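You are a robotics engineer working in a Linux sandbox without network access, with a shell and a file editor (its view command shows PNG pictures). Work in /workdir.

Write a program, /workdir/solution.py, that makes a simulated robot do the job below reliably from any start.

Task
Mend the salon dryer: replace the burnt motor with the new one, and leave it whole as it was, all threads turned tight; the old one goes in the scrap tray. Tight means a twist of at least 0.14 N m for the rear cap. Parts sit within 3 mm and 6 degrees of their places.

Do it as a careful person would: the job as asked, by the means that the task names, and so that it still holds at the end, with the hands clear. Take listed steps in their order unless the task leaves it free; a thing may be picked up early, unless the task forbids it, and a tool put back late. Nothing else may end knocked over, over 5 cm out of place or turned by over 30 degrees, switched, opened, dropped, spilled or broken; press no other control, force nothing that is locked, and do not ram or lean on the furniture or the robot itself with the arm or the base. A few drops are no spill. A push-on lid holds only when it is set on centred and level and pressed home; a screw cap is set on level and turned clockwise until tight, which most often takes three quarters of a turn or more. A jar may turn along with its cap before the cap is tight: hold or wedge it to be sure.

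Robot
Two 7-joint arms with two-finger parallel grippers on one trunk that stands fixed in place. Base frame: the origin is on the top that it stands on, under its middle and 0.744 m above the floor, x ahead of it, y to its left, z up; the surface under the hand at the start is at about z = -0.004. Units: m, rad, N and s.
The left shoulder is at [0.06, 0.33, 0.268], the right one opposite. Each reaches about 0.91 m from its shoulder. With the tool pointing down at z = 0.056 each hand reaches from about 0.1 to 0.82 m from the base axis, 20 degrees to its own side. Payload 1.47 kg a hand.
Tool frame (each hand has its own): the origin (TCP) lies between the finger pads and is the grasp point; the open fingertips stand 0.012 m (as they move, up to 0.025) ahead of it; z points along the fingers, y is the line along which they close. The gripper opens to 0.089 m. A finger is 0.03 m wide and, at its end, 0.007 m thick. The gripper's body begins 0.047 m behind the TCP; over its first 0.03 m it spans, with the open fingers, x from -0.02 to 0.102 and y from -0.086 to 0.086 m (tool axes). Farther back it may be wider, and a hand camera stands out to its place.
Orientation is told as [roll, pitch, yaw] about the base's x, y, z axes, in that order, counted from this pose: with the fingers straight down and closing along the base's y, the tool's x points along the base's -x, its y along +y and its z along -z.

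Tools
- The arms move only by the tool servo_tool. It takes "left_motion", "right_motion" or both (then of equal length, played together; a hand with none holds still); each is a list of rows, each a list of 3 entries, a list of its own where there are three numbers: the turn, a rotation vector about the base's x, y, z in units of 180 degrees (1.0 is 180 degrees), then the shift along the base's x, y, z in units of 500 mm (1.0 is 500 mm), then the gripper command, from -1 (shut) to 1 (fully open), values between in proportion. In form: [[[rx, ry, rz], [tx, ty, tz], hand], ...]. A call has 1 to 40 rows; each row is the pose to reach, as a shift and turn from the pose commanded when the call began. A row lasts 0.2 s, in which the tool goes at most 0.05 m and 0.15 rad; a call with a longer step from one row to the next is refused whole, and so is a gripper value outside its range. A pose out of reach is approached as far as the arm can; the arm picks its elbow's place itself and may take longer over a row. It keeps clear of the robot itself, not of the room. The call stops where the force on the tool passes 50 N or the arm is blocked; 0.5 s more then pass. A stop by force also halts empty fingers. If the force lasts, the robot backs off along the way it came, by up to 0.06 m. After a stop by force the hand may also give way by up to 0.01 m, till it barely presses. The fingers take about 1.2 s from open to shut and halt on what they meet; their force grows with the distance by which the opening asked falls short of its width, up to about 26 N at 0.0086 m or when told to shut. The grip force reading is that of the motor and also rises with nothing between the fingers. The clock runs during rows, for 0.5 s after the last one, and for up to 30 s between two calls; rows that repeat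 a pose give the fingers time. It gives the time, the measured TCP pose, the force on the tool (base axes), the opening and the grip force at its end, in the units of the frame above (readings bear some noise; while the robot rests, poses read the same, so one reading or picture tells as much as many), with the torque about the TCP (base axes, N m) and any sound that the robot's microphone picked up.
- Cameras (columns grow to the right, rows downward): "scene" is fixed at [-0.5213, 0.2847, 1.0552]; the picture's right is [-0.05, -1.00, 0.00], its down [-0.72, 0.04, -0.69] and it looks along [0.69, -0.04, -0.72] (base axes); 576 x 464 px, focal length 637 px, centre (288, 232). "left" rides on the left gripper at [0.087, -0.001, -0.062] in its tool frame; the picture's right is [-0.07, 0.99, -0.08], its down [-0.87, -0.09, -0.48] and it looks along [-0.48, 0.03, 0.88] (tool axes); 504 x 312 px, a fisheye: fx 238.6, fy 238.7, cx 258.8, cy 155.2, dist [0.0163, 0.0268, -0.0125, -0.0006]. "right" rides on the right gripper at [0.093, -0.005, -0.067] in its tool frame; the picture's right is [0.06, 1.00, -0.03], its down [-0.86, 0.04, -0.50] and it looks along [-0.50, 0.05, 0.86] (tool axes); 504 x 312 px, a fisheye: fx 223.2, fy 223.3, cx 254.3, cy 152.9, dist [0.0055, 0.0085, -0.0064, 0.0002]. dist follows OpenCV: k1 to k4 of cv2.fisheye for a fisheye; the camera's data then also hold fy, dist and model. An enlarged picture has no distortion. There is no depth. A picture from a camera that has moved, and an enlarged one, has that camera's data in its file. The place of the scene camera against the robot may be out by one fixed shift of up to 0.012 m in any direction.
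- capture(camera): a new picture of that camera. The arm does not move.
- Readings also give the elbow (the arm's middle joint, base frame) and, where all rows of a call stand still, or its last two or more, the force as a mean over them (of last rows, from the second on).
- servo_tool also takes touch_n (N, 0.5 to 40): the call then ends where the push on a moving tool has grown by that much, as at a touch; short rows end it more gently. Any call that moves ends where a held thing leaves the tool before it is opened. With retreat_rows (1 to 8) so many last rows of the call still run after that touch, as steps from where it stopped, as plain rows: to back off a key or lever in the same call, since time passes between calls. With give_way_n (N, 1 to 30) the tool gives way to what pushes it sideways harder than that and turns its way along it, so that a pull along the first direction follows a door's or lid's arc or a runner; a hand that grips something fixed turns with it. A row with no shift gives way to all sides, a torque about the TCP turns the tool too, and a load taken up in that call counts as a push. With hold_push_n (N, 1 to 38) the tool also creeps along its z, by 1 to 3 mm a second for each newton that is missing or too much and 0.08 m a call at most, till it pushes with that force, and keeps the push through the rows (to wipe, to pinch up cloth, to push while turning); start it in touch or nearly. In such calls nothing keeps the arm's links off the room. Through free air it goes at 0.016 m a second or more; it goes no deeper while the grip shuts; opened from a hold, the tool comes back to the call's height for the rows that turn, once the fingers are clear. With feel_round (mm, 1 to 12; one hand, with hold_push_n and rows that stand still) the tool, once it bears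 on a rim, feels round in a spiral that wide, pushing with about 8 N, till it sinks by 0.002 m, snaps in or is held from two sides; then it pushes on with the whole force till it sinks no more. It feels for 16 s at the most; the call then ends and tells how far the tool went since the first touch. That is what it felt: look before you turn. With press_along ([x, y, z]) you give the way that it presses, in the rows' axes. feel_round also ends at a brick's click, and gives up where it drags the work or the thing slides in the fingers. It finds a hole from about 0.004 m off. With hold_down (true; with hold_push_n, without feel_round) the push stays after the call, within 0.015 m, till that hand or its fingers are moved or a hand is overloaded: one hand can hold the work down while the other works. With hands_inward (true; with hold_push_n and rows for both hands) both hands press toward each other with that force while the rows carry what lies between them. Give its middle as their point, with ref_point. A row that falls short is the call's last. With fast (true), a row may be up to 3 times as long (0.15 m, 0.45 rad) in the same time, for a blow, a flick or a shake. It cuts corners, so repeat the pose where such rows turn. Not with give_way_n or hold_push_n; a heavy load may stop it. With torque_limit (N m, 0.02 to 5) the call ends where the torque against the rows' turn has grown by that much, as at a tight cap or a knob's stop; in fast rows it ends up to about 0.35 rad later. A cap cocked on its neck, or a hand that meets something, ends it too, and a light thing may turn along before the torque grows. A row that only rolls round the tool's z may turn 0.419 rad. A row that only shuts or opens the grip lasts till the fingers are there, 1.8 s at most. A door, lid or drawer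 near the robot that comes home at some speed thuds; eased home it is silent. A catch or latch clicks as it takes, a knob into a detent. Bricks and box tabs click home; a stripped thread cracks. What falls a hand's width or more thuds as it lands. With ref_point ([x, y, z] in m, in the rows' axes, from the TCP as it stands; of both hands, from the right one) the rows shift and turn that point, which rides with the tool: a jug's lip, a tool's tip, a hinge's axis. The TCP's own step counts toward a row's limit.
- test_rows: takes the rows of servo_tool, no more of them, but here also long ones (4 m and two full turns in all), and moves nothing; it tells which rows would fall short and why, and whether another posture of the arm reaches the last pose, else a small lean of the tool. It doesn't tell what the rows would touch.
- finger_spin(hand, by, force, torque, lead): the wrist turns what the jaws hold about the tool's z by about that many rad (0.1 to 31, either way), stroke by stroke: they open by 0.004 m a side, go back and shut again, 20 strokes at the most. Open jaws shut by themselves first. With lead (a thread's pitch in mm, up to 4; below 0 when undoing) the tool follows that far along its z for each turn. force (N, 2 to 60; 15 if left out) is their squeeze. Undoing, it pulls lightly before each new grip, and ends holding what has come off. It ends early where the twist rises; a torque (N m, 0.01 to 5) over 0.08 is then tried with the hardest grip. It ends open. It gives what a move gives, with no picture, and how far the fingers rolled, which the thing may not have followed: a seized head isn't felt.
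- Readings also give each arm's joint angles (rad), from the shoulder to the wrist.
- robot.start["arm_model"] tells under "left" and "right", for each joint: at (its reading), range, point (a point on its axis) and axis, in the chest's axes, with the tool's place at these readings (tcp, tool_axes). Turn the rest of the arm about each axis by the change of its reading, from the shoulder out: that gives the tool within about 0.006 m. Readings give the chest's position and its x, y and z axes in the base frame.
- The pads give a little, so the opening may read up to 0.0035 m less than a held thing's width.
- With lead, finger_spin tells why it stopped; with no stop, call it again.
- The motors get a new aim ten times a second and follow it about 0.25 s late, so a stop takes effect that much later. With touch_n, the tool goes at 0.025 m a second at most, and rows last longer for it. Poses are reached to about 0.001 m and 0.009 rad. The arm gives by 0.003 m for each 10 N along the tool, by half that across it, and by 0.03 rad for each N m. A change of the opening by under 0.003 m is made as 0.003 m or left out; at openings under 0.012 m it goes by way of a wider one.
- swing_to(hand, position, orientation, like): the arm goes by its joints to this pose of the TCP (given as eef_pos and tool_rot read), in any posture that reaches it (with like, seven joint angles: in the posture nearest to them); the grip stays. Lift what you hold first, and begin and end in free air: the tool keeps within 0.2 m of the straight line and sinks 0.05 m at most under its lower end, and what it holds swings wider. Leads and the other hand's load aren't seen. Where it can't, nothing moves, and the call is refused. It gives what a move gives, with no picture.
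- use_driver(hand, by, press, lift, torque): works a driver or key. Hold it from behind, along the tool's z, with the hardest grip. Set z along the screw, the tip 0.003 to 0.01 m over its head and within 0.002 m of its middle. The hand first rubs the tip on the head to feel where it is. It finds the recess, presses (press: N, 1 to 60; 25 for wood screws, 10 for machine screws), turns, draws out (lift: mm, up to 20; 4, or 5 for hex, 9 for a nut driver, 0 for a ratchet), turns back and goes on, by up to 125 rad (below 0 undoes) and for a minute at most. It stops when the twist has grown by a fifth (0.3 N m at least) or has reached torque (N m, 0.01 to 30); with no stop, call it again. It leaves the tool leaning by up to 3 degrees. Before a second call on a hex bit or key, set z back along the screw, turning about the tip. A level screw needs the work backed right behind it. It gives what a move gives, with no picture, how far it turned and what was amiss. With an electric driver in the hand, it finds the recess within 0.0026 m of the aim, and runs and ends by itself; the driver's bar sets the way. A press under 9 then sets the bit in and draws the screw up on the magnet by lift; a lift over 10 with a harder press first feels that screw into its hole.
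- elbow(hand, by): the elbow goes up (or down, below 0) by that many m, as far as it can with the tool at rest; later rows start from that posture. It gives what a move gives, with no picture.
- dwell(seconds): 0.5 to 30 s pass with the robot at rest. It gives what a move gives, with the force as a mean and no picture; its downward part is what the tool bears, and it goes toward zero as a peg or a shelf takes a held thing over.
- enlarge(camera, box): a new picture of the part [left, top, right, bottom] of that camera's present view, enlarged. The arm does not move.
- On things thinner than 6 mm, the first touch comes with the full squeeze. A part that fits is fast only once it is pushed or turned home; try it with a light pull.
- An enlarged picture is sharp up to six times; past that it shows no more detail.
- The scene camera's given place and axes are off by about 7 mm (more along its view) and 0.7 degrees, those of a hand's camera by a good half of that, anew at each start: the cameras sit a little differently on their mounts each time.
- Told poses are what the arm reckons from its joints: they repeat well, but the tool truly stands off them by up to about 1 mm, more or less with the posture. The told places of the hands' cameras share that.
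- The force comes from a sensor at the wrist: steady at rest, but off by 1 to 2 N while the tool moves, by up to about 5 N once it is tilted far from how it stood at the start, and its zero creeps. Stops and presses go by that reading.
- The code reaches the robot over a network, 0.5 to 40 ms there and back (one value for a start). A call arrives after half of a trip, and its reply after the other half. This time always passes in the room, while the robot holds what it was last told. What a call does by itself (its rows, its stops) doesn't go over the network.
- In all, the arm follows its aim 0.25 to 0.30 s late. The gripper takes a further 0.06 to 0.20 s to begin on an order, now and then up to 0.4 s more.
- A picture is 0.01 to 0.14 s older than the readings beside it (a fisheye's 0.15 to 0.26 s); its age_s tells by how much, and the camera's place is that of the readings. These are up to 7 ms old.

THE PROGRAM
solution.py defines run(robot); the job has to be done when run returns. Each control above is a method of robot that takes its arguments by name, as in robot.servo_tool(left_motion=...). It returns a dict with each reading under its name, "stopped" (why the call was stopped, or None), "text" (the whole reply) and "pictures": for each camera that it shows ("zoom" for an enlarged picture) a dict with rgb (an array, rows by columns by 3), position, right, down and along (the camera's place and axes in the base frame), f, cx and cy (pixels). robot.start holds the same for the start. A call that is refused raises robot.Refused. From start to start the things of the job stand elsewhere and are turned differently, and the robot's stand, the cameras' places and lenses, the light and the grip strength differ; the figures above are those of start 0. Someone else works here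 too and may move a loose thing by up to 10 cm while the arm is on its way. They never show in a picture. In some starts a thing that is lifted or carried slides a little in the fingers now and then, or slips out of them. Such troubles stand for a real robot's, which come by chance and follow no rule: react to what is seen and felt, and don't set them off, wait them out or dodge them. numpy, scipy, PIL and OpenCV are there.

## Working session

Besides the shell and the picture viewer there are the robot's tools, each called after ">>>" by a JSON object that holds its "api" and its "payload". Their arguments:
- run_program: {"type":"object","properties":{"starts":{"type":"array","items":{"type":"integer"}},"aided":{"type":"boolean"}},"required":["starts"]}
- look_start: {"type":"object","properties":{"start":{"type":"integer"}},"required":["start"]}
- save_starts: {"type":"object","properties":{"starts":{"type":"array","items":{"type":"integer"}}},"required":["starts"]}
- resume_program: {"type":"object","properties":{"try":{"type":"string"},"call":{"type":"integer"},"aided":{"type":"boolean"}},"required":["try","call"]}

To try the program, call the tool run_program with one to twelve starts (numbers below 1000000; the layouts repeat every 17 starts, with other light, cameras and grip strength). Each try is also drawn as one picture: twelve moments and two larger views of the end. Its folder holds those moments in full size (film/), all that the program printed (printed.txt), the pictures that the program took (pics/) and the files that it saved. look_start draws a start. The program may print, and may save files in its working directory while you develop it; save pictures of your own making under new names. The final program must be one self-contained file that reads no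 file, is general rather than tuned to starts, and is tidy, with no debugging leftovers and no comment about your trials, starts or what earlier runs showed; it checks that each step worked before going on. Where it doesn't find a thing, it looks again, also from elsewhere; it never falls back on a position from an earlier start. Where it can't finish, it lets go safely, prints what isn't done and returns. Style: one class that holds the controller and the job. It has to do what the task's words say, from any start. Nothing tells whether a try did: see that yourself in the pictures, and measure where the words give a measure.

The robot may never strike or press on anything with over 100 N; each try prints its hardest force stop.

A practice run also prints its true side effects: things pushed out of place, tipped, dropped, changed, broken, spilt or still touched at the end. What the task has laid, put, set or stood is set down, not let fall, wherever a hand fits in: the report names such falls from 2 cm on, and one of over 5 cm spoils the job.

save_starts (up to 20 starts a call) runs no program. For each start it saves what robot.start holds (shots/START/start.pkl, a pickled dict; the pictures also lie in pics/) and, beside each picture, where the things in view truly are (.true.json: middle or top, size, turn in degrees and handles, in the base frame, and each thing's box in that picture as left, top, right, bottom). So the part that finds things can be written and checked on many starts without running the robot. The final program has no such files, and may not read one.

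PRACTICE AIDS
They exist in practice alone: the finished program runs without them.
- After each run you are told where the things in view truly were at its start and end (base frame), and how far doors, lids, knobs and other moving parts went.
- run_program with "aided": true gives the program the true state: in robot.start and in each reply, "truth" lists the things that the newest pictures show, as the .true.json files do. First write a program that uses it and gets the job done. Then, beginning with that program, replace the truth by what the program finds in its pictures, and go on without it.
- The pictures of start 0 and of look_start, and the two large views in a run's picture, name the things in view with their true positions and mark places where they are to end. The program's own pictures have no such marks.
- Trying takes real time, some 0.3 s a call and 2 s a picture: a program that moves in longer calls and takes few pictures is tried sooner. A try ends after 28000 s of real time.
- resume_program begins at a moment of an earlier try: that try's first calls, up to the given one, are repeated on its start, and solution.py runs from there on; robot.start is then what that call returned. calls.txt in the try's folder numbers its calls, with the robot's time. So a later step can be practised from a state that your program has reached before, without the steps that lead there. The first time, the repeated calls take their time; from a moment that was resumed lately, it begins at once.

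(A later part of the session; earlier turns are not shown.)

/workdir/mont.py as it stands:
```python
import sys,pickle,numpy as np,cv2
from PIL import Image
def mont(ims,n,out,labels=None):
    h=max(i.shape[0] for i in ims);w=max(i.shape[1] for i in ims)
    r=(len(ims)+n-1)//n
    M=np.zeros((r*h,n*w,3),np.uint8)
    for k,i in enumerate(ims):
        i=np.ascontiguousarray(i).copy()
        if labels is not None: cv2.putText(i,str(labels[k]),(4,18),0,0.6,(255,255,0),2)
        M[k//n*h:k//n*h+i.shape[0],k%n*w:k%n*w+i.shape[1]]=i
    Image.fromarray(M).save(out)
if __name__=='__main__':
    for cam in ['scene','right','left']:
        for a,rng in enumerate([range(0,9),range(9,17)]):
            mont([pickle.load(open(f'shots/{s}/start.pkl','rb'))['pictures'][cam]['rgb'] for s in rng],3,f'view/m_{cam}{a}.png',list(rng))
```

```bash
cd /workdir; cat > solution.py <<'E'
def run(robot):
    print(dir(robot))
    print(robot.start.get('truth'))
    for box in ([260,50,560,340],[345,90,445,210],[420,110,520,230],[250,160,340,260],[200,290,270,350],[255,245,365,380],[120,310,240,410]):
        r=robot.enlarge(camera='scene',box=box)
        print({k:v for k,v in r.items() if k not in('pictures',)})
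        print({k:(v if k!='rgb' else v.shape) for k,v in r['pictures']['zoom'].items()})
    r=robot.enlarge(camera='right',box=[150,0,350,150])
    print({k:(v if k!='rgb' else v.shape) for k,v in r['pictures']['zoom'].items()})
    r=robot.capture(camera='right')
    print(r['text'],r.keys())
    r=robot.servo_tool(right_motion=[[[0,0,0],[-0.05,0,0],1]])
    print(r['text'],r.keys(),r['pictures'].keys())
    r=robot.test_rows(right_motion=[[[0,0,0],[-0.5,0,0],1],[[0,0,0],[-0.5,1.5,0],1]])
    print(r)
E
```

```text
(no output)
```

>>> {"api": "run_program", "payload": {"starts": [11], "aided": true}}

```text
start 11: the program ran to its end; ended at 1 s after 11 calls; force stops 0; side effects: none; picture: runs/003_start11/film.png
truly, at the start (base frame, m): new motor middle [0.383, 0.164, 0.021], turned -89.0 degrees; lint filter middle [0.323, 0.078, 0.121], turned -141.0 degrees; rear cap middle [0.323, 0.078, 0.121], turned 27.0 degrees; scrap top [0.335, 0.241, 0.002], turned -141.0 degrees; leaflet middle [0.571, -0.074, 0.142], turned -140.0 degrees; salon dryer middle [0.26, 0.027, 0.056], turned -141.0 degrees; scrap tray middle [0.335, 0.241, 0.011], turned -141.0 degrees
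truly, at the end (base frame, m): new motor middle [0.383, 0.164, 0.021], turned -89.0 degrees; lint filter middle [0.323, 0.078, 0.121], turned -141.0 degrees; rear cap middle [0.323, 0.078, 0.121], turned 27.0 degrees; scrap top [0.335, 0.241, 0.002], turned -141.0 degrees; leaflet middle [0.571, -0.074, 0.142], turned -140.0 degrees; salon dryer middle [0.26, 0.027, 0.056], turned -141.0 degrees; scrap tray middle [0.335, 0.241, 0.011], turned -141.0 degrees
l_rot: [-0.002, 0.0, 0.0]
left_ft_force: [0.1, -0.2, -0.2]
left_ft_torque: [0.03, 0.01, 0.0]
left_finger_gap: 0.0888
left_gripper_force: 0.1
left_joint angles: [-0.944, -0.278, 0.478, 1.888, 0.127, 1.503, 2.653]
left_elbow: [0.0589, 0.2868, 0.5631]
right_eef_pos: [0.4717, -0.0203, 0.345]
right_tool_rot: [0.0, -0.002, -0.002]
right_ft_force: [0.4, -0.3, -0.1]
right_ft_torque: [0.04, 0.06, 0.0]
right_finger_gap: 0.0888
right_gripper_force: 0.1
right_joint angles: [0.276, 0.14, 0.408, 1.548, -0.058, 1.463, -2.454]
right_elbow: [0.1403, -0.286, 0.5508]
right joints allow a turn about the tool's z of: [5.411, -0.524]
chest position: [-0.0001, 0.0001, 0.268]
chest axes: [[1.0, 0.0, 0.0], [0.0, 1.0, 0.0], [0.0, 0.0, 1.0]] dict_keys(['stopped', 'text', 'time', 'left_eef_pos', 'left_tool_rot', 'left_ft_force', 'left_ft_torque', 'left_finger_gap', 'left_gripper_force', 'left_joint angles', 'left_elbow', 'right_eef_pos', 'right_tool_rot', 'right_ft_force', 'right_ft_torque', 'right_finger_gap', 'right_gripper_force', 'right_joint angles', 'right_elbow', "right joints allow a turn about the tool's z of", 'chest position', 'chest axes', 'truth', 'pictures']) dict_keys([])
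{'stopped': None, 'text': 'right hand would fall short: row 2 (row 2: the arm would meet the other arm; short by 0.508 m and 0.0 rad; no clear posture reaches the last pose from here)', 'right hand would fall short': 'row 2 (row 2: the arm would meet the other arm; short by 0.508 m and 0.0 rad; no clear posture reaches the last pose from here)', 'truth': [{'name': 'new motor', 'centre': [0.383, 0.164, 0.021], 'size': [0.042, 0.042, 0.045], 'yaw': -89.0, 'tilt': 0, 'foot_top_z': [-0.002, 0.043]}, {'name': 'lint filter', 'centre': [0.323, 0.078, 0.121], 'size': [0.047, 0.047, 0.021], 'yaw': -141.0, 'tilt': 0, 'foot_top_z': [0.11, 0.132]}, {'name': 'rear cap', 'centre': [0.323, 0.078, 0.121], 'size': [0.058, 0.058, 0.037], 'yaw': 27.0, 'tilt': 0, 'foot_top_z': [0.102, 0.139]}, {'name': 'scrap', 'top': [0.335, 0.241, 0.002], 'size': [0.099, 0.099], 'yaw': -141.0}, {'name': 'leaflet', 'centre': [0.571, -0.074, 0.142], 'size': [0.455, 0.209, 0.287], 'yaw': -140.0, 'tilt': 0, 'foot_top_z': [-0.002, 0.286]}, {'name': 'salon dryer', 'centre': [0.26, 0.027, 0.056], 'size': [0.227, 0.065, 0.107], 'yaw': -141.0, 'tilt': 0, 'foot_top_z': [0.002, 0.111]}, {'name': 'scrap tray', 'centre': [0.335, 0.241, 0.011], 'size': [0.104, 0.104, 0.025], 'yaw': -141.0, 'tilt': 0, 'foot_top_z': [-0.002, 0.023]}], 'pictures': {}}
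```

```bash
cd /workdir; ls -R runs/003_start11; head -c 3500 runs/003_start11/printed.txt; grep -n "'cx'" runs/003_start11/printed.txt; cat runs/003_start11/calls.txt; python3 -c "
from mont import *
import glob
f=sorted(glob.glob('runs/003_start11/pics/*zoom*.png'));print(f)
mont([np.array(Image.open(x).convert('RGB')) for x in f],3,'view/a.png')"
```

```text
runs/003_start11:
calls.txt
film
film.png
pics
printed.txt
solution.py

runs/003_start11/film:
00_0s.png
01_0s.png
02_0s.png
03_0s.png
04_0s.png
05_0s.png
06_1s.png
07_1s.png
08_1s.png
09_1s.png
10_1s.png
11_1s.png

runs/003_start11/pics:
000_left.json
000_left.png
000_right.json
000_right.png
000_scene.json
000_scene.png
001_zoom.json
001_zoom.png
002_zoom.json
002_zoom.png
003_zoom.json
003_zoom.png
004_zoom.json
004_zoom.png
005_zoom.json
005_zoom.png
006_zoom.json
006_zoom.png
007_zoom.json
007_zoom.png
008_zoom.json
008_zoom.png
009_right.json
009_right.png
['Refused', '__class__', '__copy__', '__deepcopy__', '__delattr__', '__dict__', '__dir__', '__doc__', '__eq__', '__firstlineno__', '__format__', '__ge__', '__getattr__', '__getattribute__', '__getstate__', '__gt__', '__hash__', '__init__', '__init_subclass__', '__le__', '__lt__', '__module__', '__ne__', '__new__', '__reduce__', '__reduce_ex__', '__repr__', '__setattr__', '__sizeof__', '__static_attributes__', '__str__', '__subclasshook__', '__weakref__', '_answer', '_n', 'start']
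[{'name': 'new motor', 'centre': [0.383, 0.164, 0.021], 'size': [0.042, 0.042, 0.045], 'yaw': -89.0, 'tilt': 0, 'foot_top_z': [-0.002, 0.043]}, {'name': 'lint filter', 'centre': [0.323, 0.078, 0.121], 'size': [0.047, 0.047, 0.021], 'yaw': -141.0, 'tilt': 0, 'foot_top_z': [0.11, 0.132]}, {'name': 'rear cap', 'centre': [0.323, 0.078, 0.121], 'size': [0.058, 0.058, 0.037], 'yaw': 27.0, 'tilt': 0, 'foot_top_z': [0.102, 0.139]}, {'name': 'scrap', 'top': [0.335, 0.241, 0.002], 'size': [0.099, 0.099], 'yaw': -141.0}, {'name': 'leaflet', 'centre': [0.571, -0.074, 0.142], 'size': [0.455, 0.209, 0.287], 'yaw': -140.0, 'tilt': 0, 'foot_top_z': [-0.002, 0.286]}, {'name': 'salon dryer', 'centre': [0.26, 0.027, 0.056], 'size': [0.227, 0.065, 0.107], 'yaw': -141.0, 'tilt': 0, 'foot_top_z': [0.002, 0.111]}, {'name': 'scrap tray', 'centre': [0.335, 0.241, 0.011], 'size': [0.104, 0.104, 0.025], 'yaw': -141.0, 'tilt': 0, 'foot_top_z': [-0.002, 0.023]}]
{'stopped': None, 'text': '1.60 times; it has an f, cx and cy of its own', '1.60 times; it has an f, cx and cy of its own': '', 'truth': [{'name': 'new motor', 'centre': [0.383, 0.164, 0.021], 'size': [0.042, 0.042, 0.045], 'yaw': -89.0, 'tilt': 0, 'foot_top_z': [-0.002, 0.043]}, {'name': 'lint filter', 'centre': [0.323, 0.078, 0.121], 'size': [0.047, 0.047, 0.021], 'yaw': -141.0, 'tilt': 0, 'foot_top_z': [0.11, 0.132]}, {'name': 'rear cap', 'centre': [0.323, 0.078, 0.121], 'size': [0.058, 0.058, 0.037], 'yaw': 27.0, 'tilt': 0, 'foot_top_z': [0.102, 0.139]}, {'name': 'scrap', 'top': [0.335, 0.241, 0.002], 'size': [0.099, 0.099], 'yaw': -141.0}, {'name': 'leaflet', 'centre': [0.571, -0.074, 0.142], 'size': [0.455, 0.209, 0.287], 'yaw': -140.0, 'tilt': 0, 'foot_top_z': [-0.002, 0.286]}, {'name': 'salon dryer', 'centre': [0.26, 0.027, 0.056], 'size':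 [0.227, 0.065, 0.107], 'yaw': -141.0, 'tilt': 0, 'foot_top_z': [0.002, 0.111]}, {'name': 'scrap tray', 'centre': [0.335, 0.241, 0.011], 'size': [0.104, 0.104, 0.025], 'yaw': -141.0, 'tilt': 0, 'foot_top_z': [-0.002, 0.023]}]}
{'position': array([-0.3293,  0.1858,  0.5794]), 'right': array([-0.1184, -0.993 ,  0.    ]), 'down': array([-0.4827,  0.0575, -0.8739]), 'along': array([ 0.8677, -0.1034, -0.4861]), 'f': 1019.9, 'cx': 115.2, 'cy': 291.2, 'age_s': 0.045, 'rgb': (464, 576, 3)}
{'stopped': None, 'text': '3.87 times; it has an f, cx and cy of its own', '3.87 times; it has an f, cx and cy of its own': '', 'truth': [{'name': 'new motor', 'centre': [0.383, 0.164, 0.021], 'size': [0.042, 0.042, 0.045], 'yaw': -89.0, 'tilt': 0, 'foot_top_z': [-0.002, 0.043]}, {'name': 'lint filter', 'centre': [0.323, 0.078, 0.121], 'size': [0.047, 0.047, 0.021], 'yaw': -141.0, 'tilt': 0, 'foot_top_z': [0.11, 0.132]}, {'name': 'rear cap', 'centre': [0.323, 0.078, 0.121], 'size': [0.058, 0.058, 0.037], 'yaw': 27.0, 'tilt': 0, 'foot_top_z': [0.102, 0.139]}, {'name': 'scrap', 'top': [0.335, 0.241, 0.002], 'size': [0.099, 0.099], 'yaw': -141.0}, {'name': 'leaflet', 'centre': [0.571, -0.074, 0.142], 'size': [0.4554:{'position': array([-0.3293,  0.1858,  0.5794]), 'right': array([-0.1184, -0.993 ,  0.    ]), 'down': array([-0.4827,  0.0575, -0.8739]), 'along': array([ 0.8677, -0.1034, -0.4861]), 'f': 1019.9, 'cx': 115.2, 'cy': 291.2, 'age_s': 0.045, 'rgb': (464, 576, 3)}
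6:{'position': array([-0.3293,  0.1858,  0.5794]), 'right': array([-0.1184, -0.993 ,  0.    ]), 'down': array([-0.4827,  0.0575, -0.8739]), 'along': array([ 0.8677, -0.1034, -0.4861]), 'f': 2464.7, 'cx': -125.7, 'cy': 549.1, 'age_s': 0.028, 'rgb': (464, 576, 3)}
8:{'position': array([-0.3293,  0.1858,  0.5794]), 'right': array([-0.1184, -0.993 ,  0.    ]), 'down': array([-0.4827,  0.0575, -0.8739]), 'along': array([ 0.8677, -0.1034, -0.4861]), 'f': 2464.7, 'cx': -415.7, 'cy': 471.7, 'age_s': 0.035, 'rgb': (464, 576, 3)}
10:{'position': array([-0.3293,  0.1858,  0.5794]), 'right': array([-0.1184, -0.993 ,  0.    ]), 'down': array([-0.4827,  0.0575, -0.8739]), 'along': array([ 0.8677, -0.1034, -0.4861]), 'f': 2957.6, 'cx': 255.5, 'cy': 334.1, 'age_s': 0.052, 'rgb': (464, 576, 3)}
12:{'position': array([-0.3293,  0.1858,  0.5794]), 'right': array([-0.1184, -0.993 ,  0.    ]), 'down': array([-0.4827,  0.0575, -0.8739]), 'along': array([ 0.8677, -0.1034, -0.4861]), 'f': 4929.3, 'cx': 697.9, 'cy': -448.5, 'age_s': 0.025, 'rgb': (464, 576, 3)}
14:{'position': array([-0.3293,  0.1858,  0.5794]), 'right': array([-0.1184, -0.993 ,  0.    ]), 'down': array([-0.4827,  0.0575, -0.8739]), 'along': array([ 0.8677, -0.1034, -0.4861]), 'f': 2190.8, 'cx': 212.4, 'cy': -44.7, 'age_s': 0.041, 'rgb': (464, 576, 3)}
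16:{'position': array([-0.3293,  0.1858,  0.5794]), 'right': array([-0.1184, -0.993 ,  0.    ]), 'down': array([-0.4827,  0.0575, -0.8739]), 'along': array([ 0.8677, -0.1034, -0.4861]), 'f': 2957.6, 'cx': 789.1, 'cy': -361.9, 'age_s': 0.048, 'rgb': (464, 576, 3)}
17:{'position': array([ 0.4067, -0.0182,  0.4134]), 'right': array([0.0693, 0.9969, 0.0367]), 'down': array([ 0.8928, -0.0784,  0.4435]), 'along': array([ 0.4451,  0.0021, -0.8955]), 'f': 507.2, 'cx': 250.7, 'cy': 453.1, 'age_s': 0.196, 'rgb': (504, 504, 3)}
1 0.0 s enlarge
2 0.1 s enlarge
3 0.1 s enlarge
4 0.2 s enlarge
5 0.2 s enlarge
6 0.3 s enlarge
7 0.3 s enlarge
8 0.4 s enlarge
9 0.4 s capture
10 1.2 s servo_tool
11 1.2 s test_rows
['runs/003_start11/pics/001_zoom.png', 'runs/003_start11/pics/002_zoom.png', 'runs/003_start11/pics/003_zoom.png', 'runs/003_start11/pics/004_zoom.png', 'runs/003_start11/pics/005_zoom.png', 'runs/003_start11/pics/006_zoom.png', 'runs/003_start11/pics/007_zoom.png', 'runs/003_start11/pics/008_zoom.png']
```

View /workdir/view/a.png

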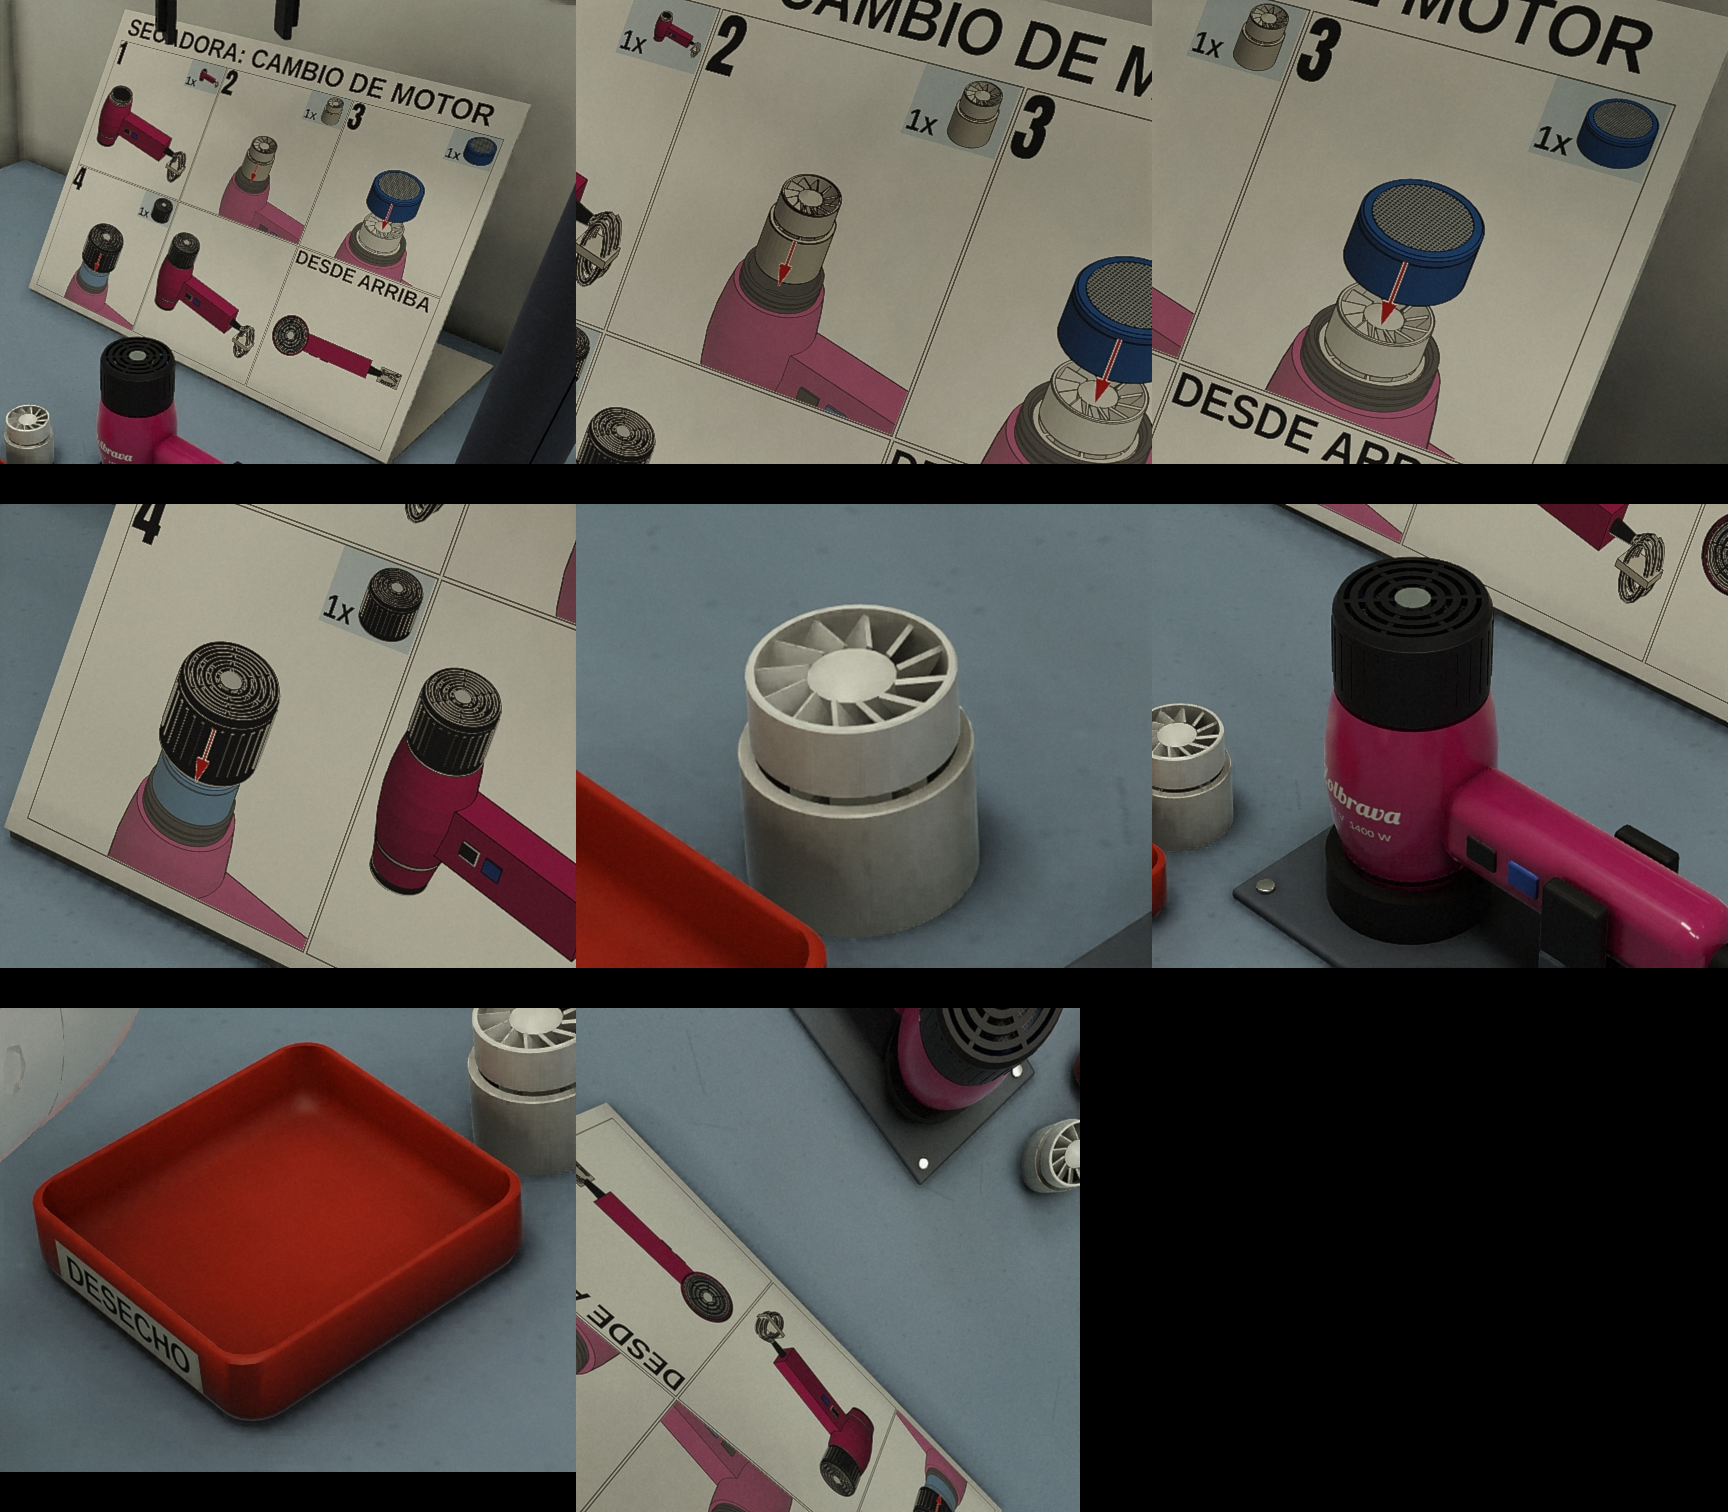

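>>> {"api": "save_starts", "payload": {"starts": [17,18,19,20,21,22,23,24,25,26,27,28,29,30,31,32,33,47,50,67]}}

```text
shots/17: start.pkl, pics/000_scene.true.json, pics/000_right.true.json, pics/000_left.true.json
shots/18: start.pkl, pics/000_scene.true.json, pics/000_right.true.json, pics/000_left.true.json
shots/19: start.pkl, pics/000_scene.true.json, pics/000_right.true.json, pics/000_left.true.json
shots/20: start.pkl, pics/000_scene.true.json, pics/000_right.true.json, pics/000_left.true.json
shots/21: start.pkl, pics/000_scene.true.json, pics/000_right.true.json, pics/000_left.true.json
shots/22: start.pkl, pics/000_scene.true.json, pics/000_right.true.json, pics/000_left.true.json
shots/23: start.pkl, pics/000_scene.true.json, pics/000_right.true.json, pics/000_left.true.json
shots/24: start.pkl, pics/000_scene.true.json, pics/000_right.true.json, pics/000_left.true.json
shots/25: start.pkl, pics/000_scene.true.json, pics/000_right.true.json, pics/000_left.true.json
shots/26: start.pkl, pics/000_scene.true.json, pics/000_right.true.json, pics/000_left.true.json
shots/27: start.pkl, pics/000_scene.true.json, pics/000_right.true.json, pics/000_left.true.json
shots/28: start.pkl, pics/000_scene.true.json, pics/000_right.true.json, pics/000_left.true.json
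shots/29: start.pkl, pics/000_scene.true.json, pics/000_right.true.json, pics/000_left.true.json
shots/30: start.pkl, pics/000_scene.true.json, pics/000_right.true.json, pics/000_left.true.json
start 31: the simulator could not run this start; take another
shots/32: start.pkl, pics/000_scene.true.json, pics/000_right.true.json, pics/000_left.true.json
shots/33: start.pkl, pics/000_scene.true.json, pics/000_right.true.json, pics/000_left.true.json
shots/47: start.pkl, pics/000_scene.true.json, pics/000_right.true.json, pics/000_left.true.json
shots/50: start.pkl, pics/000_scene.true.json, pics/000_right.true.json, pics/000_left.true.json
shots/67: start.pkl, pics/000_scene.true.json, pics/000_right.true.json, pics/000_left.true.json
```

```bash
cd /workdir; cat > lay.py <<'E'
import pickle,json,glob,os,numpy as np
def truth(s):
    T={}
    for f in glob.glob(f'shots/{s}/pics/*.true.json'):
        for t in json.load(open(f))['things']: T[t['name']]=t
    return T
if __name__=='__main__':
  for s in sorted(map(int,os.listdir('shots')),key=lambda s:(s%17,s)):
    T=truth(s)
    g=lambda n:(T[n]['centre'][:2],T[n]['yaw']) if n in T else None
    print(s%17,s,'cap',g('rear cap')[0],T['salon dryer']['yaw'],T['salon dryer']['size'][0],'mot',g('new motor'),T.get('new motor',{}).get('tilt'),'tray',g('scrap tray'),'leaf',g('leaflet'),T['leaflet']['foot_top_z'])
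E
python3 lay.py
```

```text
0 0 cap [0.247, 0.111] -133.0 0.225 mot ([0.321, 0.059], -73.0) 0 tray ([0.235, 0.308], -78.0) leaf ([0.495, 0.006], -134.0) [-0.004, 0.282]
0 17 cap [0.247, 0.111] -133.0 0.225 mot ([0.321, 0.059], -73.0) 0 tray ([0.235, 0.308], -78.0) leaf ([0.495, 0.006], -134.0) [-0.004, 0.282]
1 1 cap [0.313, 0.25] -86.0 0.214 mot ([0.107, 0.205], 12.0) 0 tray ([0.192, 0.321], -82.0) leaf ([0.551, 0.165], -97.0) [-0.003, 0.264]
1 18 cap [0.313, 0.25] -86.0 0.214 mot ([0.107, 0.205], 12.0) 0 tray ([0.192, 0.321], -82.0) leaf ([0.551, 0.165], -97.0) [-0.003, 0.264]
2 2 cap [0.322, 0.18] -94.0 0.227 mot ([0.233, 0.208], -109.0) 0 tray ([0.24, 0.345], -43.0) leaf ([0.56, 0.102], -102.0) [-0.003, 0.269]
2 19 cap [0.322, 0.18] -94.0 0.227 mot ([0.233, 0.208], -109.0) 0 tray ([0.24, 0.345], -43.0) leaf ([0.56, 0.102], -102.0) [-0.003, 0.269]
3 3 cap [0.356, 0.145] -128.0 0.214 mot ([0.226, 0.195], 29.0) 0 tray ([0.274, 0.311], -120.0) leaf ([0.514, -0.002], -139.0) [-0.007, 0.269]
3 20 cap [0.356, 0.145] -128.0 0.214 mot ([0.226, 0.195], 29.0) 0 tray ([0.274, 0.311], -120.0) leaf ([0.514, -0.002], -139.0) [-0.007, 0.269]
4 4 cap [0.347, 0.214] -90.0 0.221 mot ([0.186, 0.085], 172.0) 0 tray ([0.241, 0.384], -119.0) leaf ([0.601, 0.088], -94.0) [-0.008, 0.269]
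4 21 cap [0.347, 0.214] -90.0 0.221 mot ([0.186, 0.085], 172.0) 0 tray ([0.241, 0.384], -119.0) leaf ([0.601, 0.088], -94.0) [-0.008, 0.269]
5 5 cap [0.292, 0.141] -130.0 0.225 mot ([0.076, 0.135], -68.0) 0 tray ([0.272, 0.315], -123.0) leaf ([0.474, 0.039], -143.0) [-0.005, 0.271]
5 22 cap [0.292, 0.141] -130.0 0.225 mot ([0.076, 0.135], -68.0) 0 tray ([0.272, 0.315], -123.0) leaf ([0.474, 0.039], -143.0) [-0.005, 0.271]
6 6 cap [0.323, 0.16] -129.0 0.216 mot ([0.036, 0.107], 162.0) 0 tray ([0.267, 0.302], -119.0) leaf ([0.454, -0.052], -109.0) [-0.01, 0.266]
6 23 cap [0.323, 0.16] -129.0 0.216 mot ([0.036, 0.107], 162.0) 0 tray ([0.267, 0.302], -119.0) leaf ([0.454, -0.052], -109.0) [-0.01, 0.266]
7 7 cap [0.291, 0.073] -132.0 0.227 mot ([0.327, 0.182], 70.0) 0 tray ([0.442, 0.25], -133.0) leaf ([0.507, -0.036], -139.0) [-0.006, 0.266]
7 24 cap [0.291, 0.073] -132.0 0.227 mot ([0.327, 0.182], 70.0) 0 tray ([0.442, 0.25], -133.0) leaf ([0.507, -0.035], -139.0) [-0.006, 0.266]
8 8 cap [0.314, 0.082] -133.0 0.213 mot ([0.197, 0.164], -65.0) 0 tray ([0.389, 0.249], -116.0) leaf ([0.541, -0.043], -124.0) [-0.004, 0.27]
8 25 cap [0.314, 0.082] -133.0 0.213 mot ([0.197, 0.164], -65.0) 0 tray ([0.389, 0.249], -116.0) leaf ([0.541, -0.043], -124.0) [-0.004, 0.27]
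9 9 cap [0.313, 0.145] -96.0 0.227 mot ([0.115, -0.006], -85.0) 0 tray ([0.295, 0.278], -126.0) leaf ([0.574, 0.199], -113.0) [-0.003, 0.256]
9 26 cap [0.313, 0.145] -96.0 0.227 mot ([0.115, -0.006], -85.0) 0 tray ([0.296, 0.278], -126.0) leaf ([0.574, 0.199], -113.0) [-0.003, 0.256]
10 10 cap [0.336, 0.213] -86.0 0.221 mot ([0.218, 0.034], 138.0) 0 tray ([0.266, 0.431], -87.0) leaf ([0.557, 0.277], -97.0) [-0.009, 0.276]
10 27 cap [0.336, 0.213] -86.0 0.221 mot ([0.218, 0.034], 138.0) 0 tray ([0.266, 0.431], -87.0) leaf ([0.557, 0.277], -97.0) [-0.009, 0.276]
11 11 cap [0.323, 0.078] -141.0 0.227 mot ([0.383, 0.164], -89.0) 0 tray ([0.335, 0.241], -141.0) leaf ([0.571, -0.074], -140.0) [-0.002, 0.286]
11 28 cap [0.323, 0.078] -141.0 0.227 mot ([0.383, 0.164], -89.0) 0 tray ([0.335, 0.241], -141.0) leaf ([0.571, -0.074], -140.0) [-0.002, 0.286]
12 12 cap [0.364, 0.139] -130.0 0.212 mot ([0.277, 0.29], -131.0) 0 tray ([0.476, 0.294], -130.0) leaf ([0.553, -0.046], -131.0) [-0.004, 0.278]
12 29 cap [0.363, 0.139] -130.0 0.212 mot ([0.277, 0.29], -131.0) 0 tray ([0.475, 0.294], -129.0) leaf ([0.553, -0.046], -131.0) [-0.004, 0.278]
13 13 cap [0.324, 0.128] -136.0 0.213 mot ([0.015, 0.188], 25.0) 0 tray ([0.378, 0.291], -133.0) leaf ([0.465, 0.025], -140.0) [-0.007, 0.254]
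13 30 cap [0.324, 0.128] -136.0 0.213 mot ([0.015, 0.188], 25.0) 0 tray ([0.378, 0.291], -133.0) leaf ([0.465, 0.025], -140.0) [-0.007, 0.254]
13 47 cap [0.324, 0.128] -136.0 0.213 mot ([0.015, 0.188], 25.0) 0 tray ([0.378, 0.291], -133.0) leaf ([0.465, 0.025], -140.0) [-0.007, 0.254]
14 14 cap [0.248, 0.055] -135.0 0.214 mot ([0.353, -0.027], 27.0) 0 tray ([0.314, 0.257], -168.0) leaf ([0.457, -0.119], -133.0) [-0.003, 0.245]
15 15 cap [0.325, 0.114] -139.0 0.212 mot ([0.104, 0.1], 33.0) 0 tray ([0.345, 0.294], -83.0) leaf ([0.476, -0.095], -145.0) [-0.005, 0.252]
15 32 cap [0.325, 0.114] -139.0 0.212 mot ([0.104, 0.1], 33.0) 0 tray ([0.345, 0.294], -83.0) leaf ([0.471, -0.103], -145.0) [-0.005, 0.252]
16 16 cap [0.234, 0.199] -88.0 0.224 mot ([0.012, 0.199], -126.0) 0 tray ([0.275, 0.366], -84.0) leaf ([0.533, 0.109], -91.0) [-0.002, 0.253]
16 33 cap [0.234, 0.199] -88.0 0.224 mot ([0.012, 0.199], -126.0) 0 tray ([0.275, 0.366], -84.0) leaf ([0.533, 0.109], -91.0) [-0.002, 0.253]
16 50 cap [0.234, 0.199] -88.0 0.224 mot ([0.012, 0.199], -126.0) 0 tray ([0.275, 0.366], -84.0) leaf ([0.533, 0.109], -91.0) [-0.002, 0.253]
16 67 cap [0.234, 0.199] -88.0 0.224 mot ([0.012, 0.199], -126.0) 0 tray ([0.275, 0.366], -84.0) leaf ([0.533, 0.109], -91.0) [-0.002, 0.253]
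```

```bash
mkdir -p /workdir/dev; cd /workdir/dev; cat > xbase.py <<'E'
import numpy as np, cv2, pickle, time
from scipy.spatial.transform import Rotation as Rot
np.set_printoptions(precision=4,suppress=True,linewidth=200)
DOWN=np.diag([-1.,1,-1])
def ori(yaw,pitch=0.): return Rot.from_euler('xyz',[0,pitch,yaw]).as_matrix()@DOWN
def project(p,X):
    X=np.asarray(X,float)-p['position']
    x,y,z=X@p['right'],X@p['down'],X@p['along']
    if p.get('model')=='fisheye':
        r=np.hypot(x,y)+1e-12; t=np.arctan2(r,z); k=p['dist']
        d=t*(1+k[0]*t**2+k[1]*t**4+k[2]*t**6+k[3]*t**8)
        return np.stack([p['cx']+p['f']*d*x/r,p['cy']+p['fy']*d*y/r],-1)
    return np.stack([p['cx']+p['f']*x/z,p['cy']+p['f']*y/z],-1)
class X:
    def __init__(s,robot):
        s.robot=robot; s.r=robot.start; s.grip={'left':1.,'right':1.}; s.T={}
        s.upd(robot.start)
    def upd(s,r):
        if 'left_eef_pos' in r: s.r=r
        for t in r.get('truth',[]): s.T[t['name']]=t
        return r
    def pos(s,h): return np.array(s.r[h+'_eef_pos'])
    def R(s,h): return Rot.from_euler('xyz',s.r[h+'_tool_rot']).as_matrix()@DOWN
    def show(s,h,tag):
        r=s.r
        extra=[l for l in r['text'].split('\n') if not l.startswith(('left_','right_','chest','time'))]
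        print(tag,'t',r['time'],'p',r[h+'_eef_pos'],'rot',r[h+'_tool_rot'],'F',r[h+'_ft_force'],'T',r[h+'_ft_torque'],'gap',r[h+'_finger_gap'],r[h+'_gripper_force'],'stop',r['stopped'],[e for e in extra if 'joints allow' not in e])
    def rows(s,h,d,rv,g,step=0.045,hold=0):
        n=max(1,int(np.ceil(max(np.linalg.norm(d)/step,np.linalg.norm(rv)/0.14))))
        rows=[[list(map(float,rv*k/n/np.pi)),list(map(float,d*k/n/0.5)),float(g)] for k in range(1,n+1)]
        return rows+[rows[-1]]*hold
    def rel(s,h,d=(0,0,0),rv=(0,0,0),g=None,step=0.045,hold=0,tag='',**kw):
        if g is not None: s.grip[h]=g
        s.upd(s.robot.servo_tool(**{h+'_motion':s.rows(h,np.array(d,float),np.array(rv,float),s.grip[h],step,hold)},**kw))
        s.show(h,tag); return s.r
    def go(s,h,p,R=None,**kw):
        rv=np.zeros(3) if R is None else Rot.from_matrix(R@s.R(h).T).as_rotvec()
        return s.rel(h,np.array(p)-s.pos(h),rv,**kw)
    def test(s,h,poses):
        rows=[[list(map(float,Rot.from_matrix(R@s.R(h).T).as_rotvec()/np.pi)),list(map(float,(np.array(p)-s.pos(h))/0.5)),1] for p,R in poses]
        return s.robot.test_rows(**{h+'_motion':rows})['text']
    def cap(s,c): return s.upd(s.robot.capture(camera=c))['pictures'][c]
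    def zoom(s,c,P,rad,pic=None):
        pic=pic or s.cap(c)
        u=project(pic,P); w=pic['f']*rad/np.linalg.norm(np.array(P)-pic['position'])
        H,W=pic['rgb'].shape[:2]
        box=[max(0,u[0]-w),max(0,u[1]-w),min(W,u[0]+w),min(H,u[1]+w)]
        return s.upd(s.robot.enlarge(camera=c,box=[int(b) for b in box]))['pictures']['zoom']
    def tr(s,*names):
        for n in names:
            t=s.T.get(n)
            if t: print('   TRUE',n,t['centre'],t['size'],t['yaw'],t['tilt'],t['foot_top_z'])
E
cat > x1.py <<'E'
def run(robot):
    x=X(robot);h='left'
    c=np.array(x.T['rear cap']['centre']); top=x.T['rear cap']['foot_top_z'][1]
    x.go('right',[0.35,-0.2,0.36],ori(-0.0),tag='park')
    R=ori(-0.9)
    print(x.test(h,[([c[0],c[1],0.25],R)]))
    x.go(h,[c[0],c[1],0.25],R,tag='above'); print(x.r[h+'_joint angles'])
    x.zoom(h,[c[0],c[1],top],0.05)
    x.go(h,[c[0],c[1],top+0.04],R,tag='above');x.go(h,[c[0],c[1],top+0.04],R,tag='above')
    x.zoom(h,[c[0],c[1],top],0.04)
    x.go(h,[c[0],c[1],top-0.008],R,tag='down',touch_n=8)
    x.zoom('scene',c,0.07)
    x.rel(h,g=-1,tag='grip')
    x.zoom('scene',c,0.07);x.cap(h)
    x.tr('rear cap','salon dryer')
    for k in range(5):
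        x.upd(robot.finger_spin(hand=h,by=-2.5,force=20,lead=-3)); x.show(h,'spin'); print(x.r[h+'_joint angles'])
        x.cap(h); x.tr('rear cap','salon dryer','lint filter')
E
cat xbase.py x1.py > ../solution.py
```

```text
(no output)
```

>>> {"api": "run_program", "payload": {"starts": [4], "aided": true}}

```text
start 4: the program ran to its end; ended at 109 s after 26 calls; force stops 0; side effects: hd cap is still touched; picture: runs/005_start4/film.png
truly, at the start (base frame, m): new motor middle [0.186, 0.085, 0.014], turned 172.0 degrees; lint filter middle [0.347, 0.214, 0.111], turned -90.0 degrees; rear cap middle [0.347, 0.214, 0.11], turned 43.0 degrees; scrap top [0.241, 0.384, -0.005], turned -119.0 degrees; salon dryer middle [0.347, 0.135, 0.048], turned -90.0 degrees; leaflet middle [0.601, 0.088, 0.13], turned -94.0 degrees; scrap tray middle [0.241, 0.384, 0.003], turned -119.0 degrees
truly, at the end (base frame, m): new motor middle [0.186, 0.085, 0.014], turned 172.0 degrees; lint filter middle [0.345, 0.216, 0.111], turned -89.0 degrees; rear cap middle [0.343, 0.218, 0.121], turned -169.0 degrees; scrap top [0.241, 0.384, -0.005], turned -119.0 degrees; salon dryer middle [0.347, 0.137, 0.05], turned -89.0 degrees; scrap tray middle [0.241, 0.384, 0.003], turned -119.0 degrees; leaflet middle [0.601, 0.088, 0.13], turned -94.0 degrees
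.0] gap 0.0704 0.0 stop None ['fingers rolled: -2.496', 'strokes: 2']
[-0.545, -0.644, 0.963, 2.721, 0.649, 0.93, 2.512]
   TRUE rear cap [0.347, 0.214, 0.112] [0.056, 0.056, 0.036] -174.0 0 [0.093, 0.13]
   TRUE salon dryer [0.347, 0.135, 0.048] [0.221, 0.063, 0.104] -90.0 0 [-0.005, 0.101]
   TRUE lint filter [0.347, 0.214, 0.111] [0.046, 0.046, 0.021] -90.0 0 [0.1, 0.121]
spin t 48.6 p [0.3457, 0.2141, 0.1232] rot [0.017, -0.005, -0.135] F [-0.2, 0.4, 0.0] T [-0.06, -0.02, -0.01] gap 0.0708 0.0 stop None ['fingers rolled: -2.496', 'strokes: 2']
[-0.574, -0.674, 0.993, 2.712, 0.67, 0.956, 2.882]
   TRUE rear cap [0.347, 0.214, 0.113] [0.056, 0.056, 0.036] -31.0 0 [0.095, 0.131]
   TRUE salon dryer [0.347, 0.135, 0.048] [0.221, 0.063, 0.104] -90.0 0 [-0.005, 0.101]
   TRUE lint filter [0.347, 0.214, 0.111] [0.046, 0.046, 0.021] -90.0 0 [0.1, 0.121]
spin t 65.1 p [0.3455, 0.214, 0.1295] rot [0.019, -0.007, -0.135] F [0.4, 0.0, -0.3] T [0.0, 0.06, 0.0] gap 0.056 26.1 stop it has come off its thread and is still held ['fingers rolled: -2.112', 'strokes: 2', 'stopped: it has come off its thread and is still held']
[-0.536, -0.667, 0.948, 2.71, 0.634, 0.962, 2.906]
   TRUE rear cap [0.345, 0.214, 0.118] [0.056, 0.056, 0.036] 90.0 2 [0.099, 0.137]
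   TRUE salon dryer [0.347, 0.136, 0.048] [0.221, 0.063, 0.104] -90.0 0 [-0.005, 0.101]
   TRUE lint filter [0.347, 0.214, 0.111] [0.046, 0.046, 0.021] -90.0 0 [0.1, 0.121]
spin t 92.0 p [0.3377, 0.2167, 0.1318] rot [0.018, -0.002, -0.307] F [-0.2, 0.1, -0.2] T [-0.03, -0.02, 0.0] gap 0.0692 0.1 stop None ['fingers rolled: -2.496', 'strokes: 3']
[-0.454, -0.661, 0.867, 2.735, 0.588, 0.96, 2.766]
   TRUE rear cap [0.347, 0.214, 0.113] [0.056, 0.056, 0.036] 93.0 0 [0.095, 0.131]
   TRUE salon dryer [0.347, 0.135, 0.048] [0.221, 0.063, 0.104] -90.0 0 [-0.005, 0.101]
   TRUE lint filter [0.347, 0.214, 0.111] [0.046, 0.046, 0.021] -90.0 0 [0.1, 0.121]
spin t 108.5 p [0.3446, 0.2172, 0.142] rot [0.014, -0.007, -0.134] F [0.6, -1.5, -0.2] T [-0.01, -0.02, -0.01] gap 0.0564 26.3 stop it has come off its thread and is still held ['fingers rolled: -2.286', 'strokes: 2', 'stopped: it has come off its thread and is still held']
[-0.473, -0.663, 0.857, 2.705, 0.572, 0.984, 2.934]
   TRUE rear cap [0.343, 0.218, 0.121] [0.056, 0.056, 0.036] -169.0 6 [0.1, 0.141]
   TRUE salon dryer [0.347, 0.137, 0.05] [0.221, 0.063, 0.104] -89.0 1 [-0.004, 0.103]
   TRUE lint filter [0.345, 0.216, 0.111] [0.046, 0.046, 0.021] -89.0 1 [0.1, 0.122]
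```

```bash
cd /workdir; cat > pics.py <<'E'
import sys,glob
from mont import *
import os
run=sorted(glob.glob('runs/*'))[-1] if sys.argv[1]=='last' else glob.glob(f'runs/{sys.argv[1]}*')[0]
f=sorted(glob.glob(run+'/pics/*.png'))
f=[x for x in f if not os.path.basename(x).startswith('000')]
if len(sys.argv)>2 and sys.argv[2]!='all':
    sel=eval(sys.argv[2]); f=[x for x in f if int(os.path.basename(x)[:3]) in sel]
sc=float(sys.argv[3]) if len(sys.argv)>3 else 1
n=int(sys.argv[4]) if len(sys.argv)>4 else 3
ims=[cv2.resize(np.array(Image.open(x).convert('RGB')),None,fx=sc,fy=sc,interpolation=cv2.INTER_AREA) for x in f]
mont(ims,n,'view/a.png',[os.path.basename(x)[:-4] for x in f]); print(run,len(f))
E
head -14 runs/005_start4/printed.txt; python3 pics.py last 'range(1,11)' 0.8 4
```

```text
park t 2.6 p [0.3507, -0.1996, 0.3609] rot [0.0, 0.0, 0.0] F [-0.1, 0.2, 0.0] T [-0.03, -0.01, 0.0] gap 0.0888 0.0 stop None []
every row is in reach
above t 5.4 p [0.3474, 0.2145, 0.2499] rot [0.0, -0.005, -0.899] F [0.2, 0.0, -0.2] T [0.0, 0.03, -0.01] gap 0.0888 0.0 stop None []
[-0.518, -0.792, 0.702, 2.471, 0.492, 1.354, 2.149]
above t 6.5 p [0.3473, 0.214, 0.169] rot [-0.002, 0.005, -0.899] F [-0.1, 0.1, 0.1] T [-0.02, 0.0, -0.01] gap 0.0888 0.0 stop None []
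above t 8.1 p [0.3465, 0.2136, 0.1672] rot [0.0, 0.004, -0.899] F [0.0, 0.3, -0.1] T [-0.05, 0.01, 0.0] gap 0.0888 0.1 stop None []
down t 10.7 p [0.3464, 0.2137, 0.1203] rot [0.0, -0.003, -0.899] F [0.1, 0.3, 0.0] T [-0.05, 0.01, -0.01] gap 0.0888 0.1 stop None []
grip t 12.9 p [0.3468, 0.2139, 0.1206] rot [0.002, -0.004, -0.904] F [0.4, 0.2, 0.4] T [-0.04, 0.04, 0.0] gap 0.056 26.2 stop None []
   TRUE rear cap [0.347, 0.214, 0.11] [0.056, 0.056, 0.036] 43.0 0 [0.092, 0.128]
   TRUE salon dryer [0.347, 0.135, 0.048] [0.221, 0.063, 0.104] -90.0 0 [-0.005, 0.101]
spin t 30.8 p [0.3459, 0.2142, 0.1216] rot [0.01, -0.004, -0.518] F [0.2, 0.2, 0.1] T [-0.03, 0.03, 0.0] gap 0.0704 0.0 stop None ['fingers rolled: -2.496', 'strokes: 2']
[-0.545, -0.644, 0.963, 2.721, 0.649, 0.93, 2.512]
   TRUE rear cap [0.347, 0.214, 0.112] [0.056, 0.056, 0.036] -174.0 0 [0.093, 0.13]
   TRUE salon dryer [0.347, 0.135, 0.048] [0.221, 0.063, 0.104] -90.0 0 [-0.005, 0.101]
runs/005_start4 4
```

View /workdir/view/a.png

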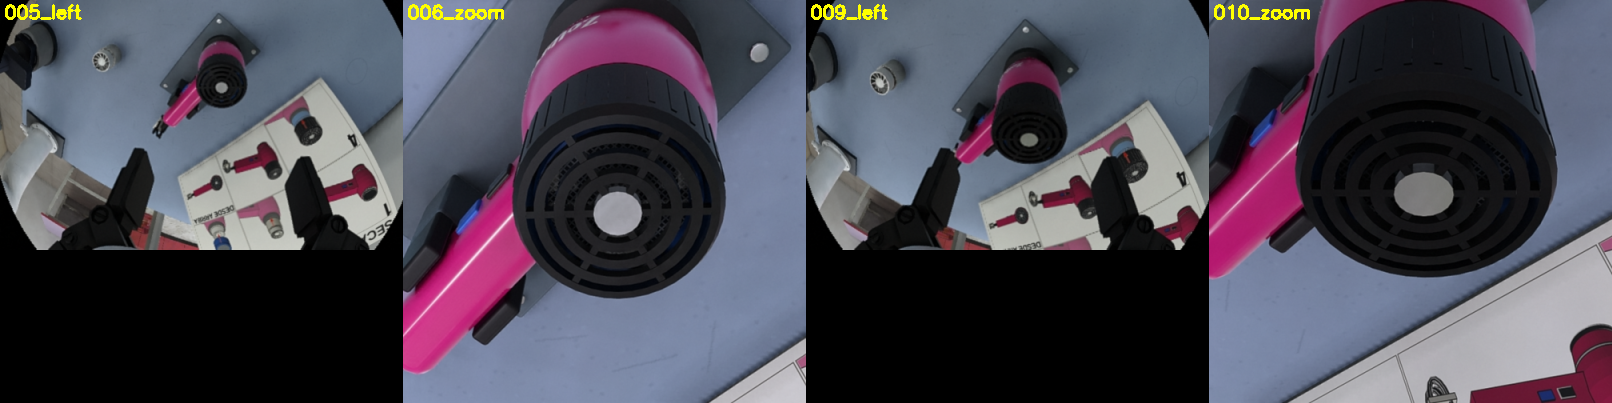

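```bash
cd /workdir/dev; python3 - <<'E'
s=open('xbase.py').read()
s=s.replace("""        s.upd(robot.start)
""","""        s.upd(robot.start); s.cp={};s.cR={}
        for h in s.grip: s.sync(h)
    def sync(s,h): s.cp[h]=s.pos(h); s.cR[h]=s.R(h)
""")
s=s.replace("""        s.show(h,tag); return s.r
""","""        s.cp[h]=s.cp[h]+d; s.cR[h]=Rot.from_rotvec(rv).as_matrix()@s.cR[h]
        if s.r['stopped'] or 'hold_push_n' in kw or 'give_way_n' in kw: s.sync(h)
        if tag is not None: s.show(h,tag)
        return s.r
""")
s=s.replace("Rot.from_matrix(R@s.R(h).T).as_rotvec()\n        return s.rel(h,np.array(p)-s.pos(h)","Rot.from_matrix(R@s.cR[h].T).as_rotvec()\n        return s.rel(h,np.array(p)-s.cp[h]")
s=s.replace("'rot',r[h+'_tool_rot']","'err',np.round(1000*(s.pos(h)-s.cp[h]),1),'rot',r[h+'_tool_rot']")
open('xbase.py','w').write(s)
E
cat > x1.py <<'E'
def run(robot):
    x=X(robot);h='left'
    c=np.array(x.T['rear cap']['centre']); top=x.T['rear cap']['foot_top_z'][1]
    x.go('right',[0.35,-0.2,0.36],ori(-0.0),tag='park')
    R=ori(-1.5)
    x.go(h,[c[0],c[1],0.25],R,tag='above'); print(x.r[h+'_joint angles'])
    x.upd(robot.dwell(seconds=0.5));x.show(h,'dwell')
    x.upd(robot.dwell(seconds=2));x.show(h,'dwell')
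    x.rel(h,tag='zero');x.rel(h,tag='zero')
    for d in [(0.0003,0,0)]*4+[(-0.0003,0,0)]*4+[(0,0,-0.01)]*3+[(0,0,0.01)]*2+[(0,0.005,0),(0,-0.005,0)]:
        x.rel(h,d,tag=str(d),hold=1)
    x.go(h,[c[0],c[1],top+0.04],ori(-3.6),tag='above');print(x.r[h+'_joint angles'])
    x.go(h,[c[0],c[1],top-0.006],tag='down',touch_n=8)
    x.rel(h,g=-1,tag='grip')
    x.zoom('scene',c,0.07);x.cap(h)
    x.tr('rear cap','salon dryer')
    for k in range(3):
        for a in ([0.02,0.02,0.06,0.3,1,1.2] if k==0 else [0.65]*4):
            x.rel(h,(0,0,a/6.283*0.0035),(0,0,a),tag='turn',hold=2); x.tr('rear cap')
        if k<2:
            x.rel(h,g=0.6,tag='open');x.tr('rear cap'); x.rel(h,rv=(0,0,-2.6),tag='back');x.rel(h,g=-1,tag='grip')
    x.rel(h,(0,0,0.04),touch_n=5,tag='lift'); x.tr('rear cap','salon dryer','lint filter')
    x.zoom('scene',c,0.07);x.zoom(h,c+[0,0,0.01],0.05)
    x.go(h,[0.38,0.36,0.17],ori(-1.2),tag='carry')
    x.go(h,[0.38,0.36,0.04],tag='low')
    x.go(h,[0.38,0.36,0.0],touch_n=3,tag='touch');x.tr('rear cap')
    x.rel(h,g=1,tag='open')
    x.go(h,[0.38,0.36,0.18],tag='up');x.tr('rear cap')
    x.go(h,[c[0],c[1],0.18],tag='over')
    x.zoom('scene',c,0.07);x.zoom(h,c,0.04)
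E
cat xbase.py x1.py > ../solution.py
```

```text
(no output)
```

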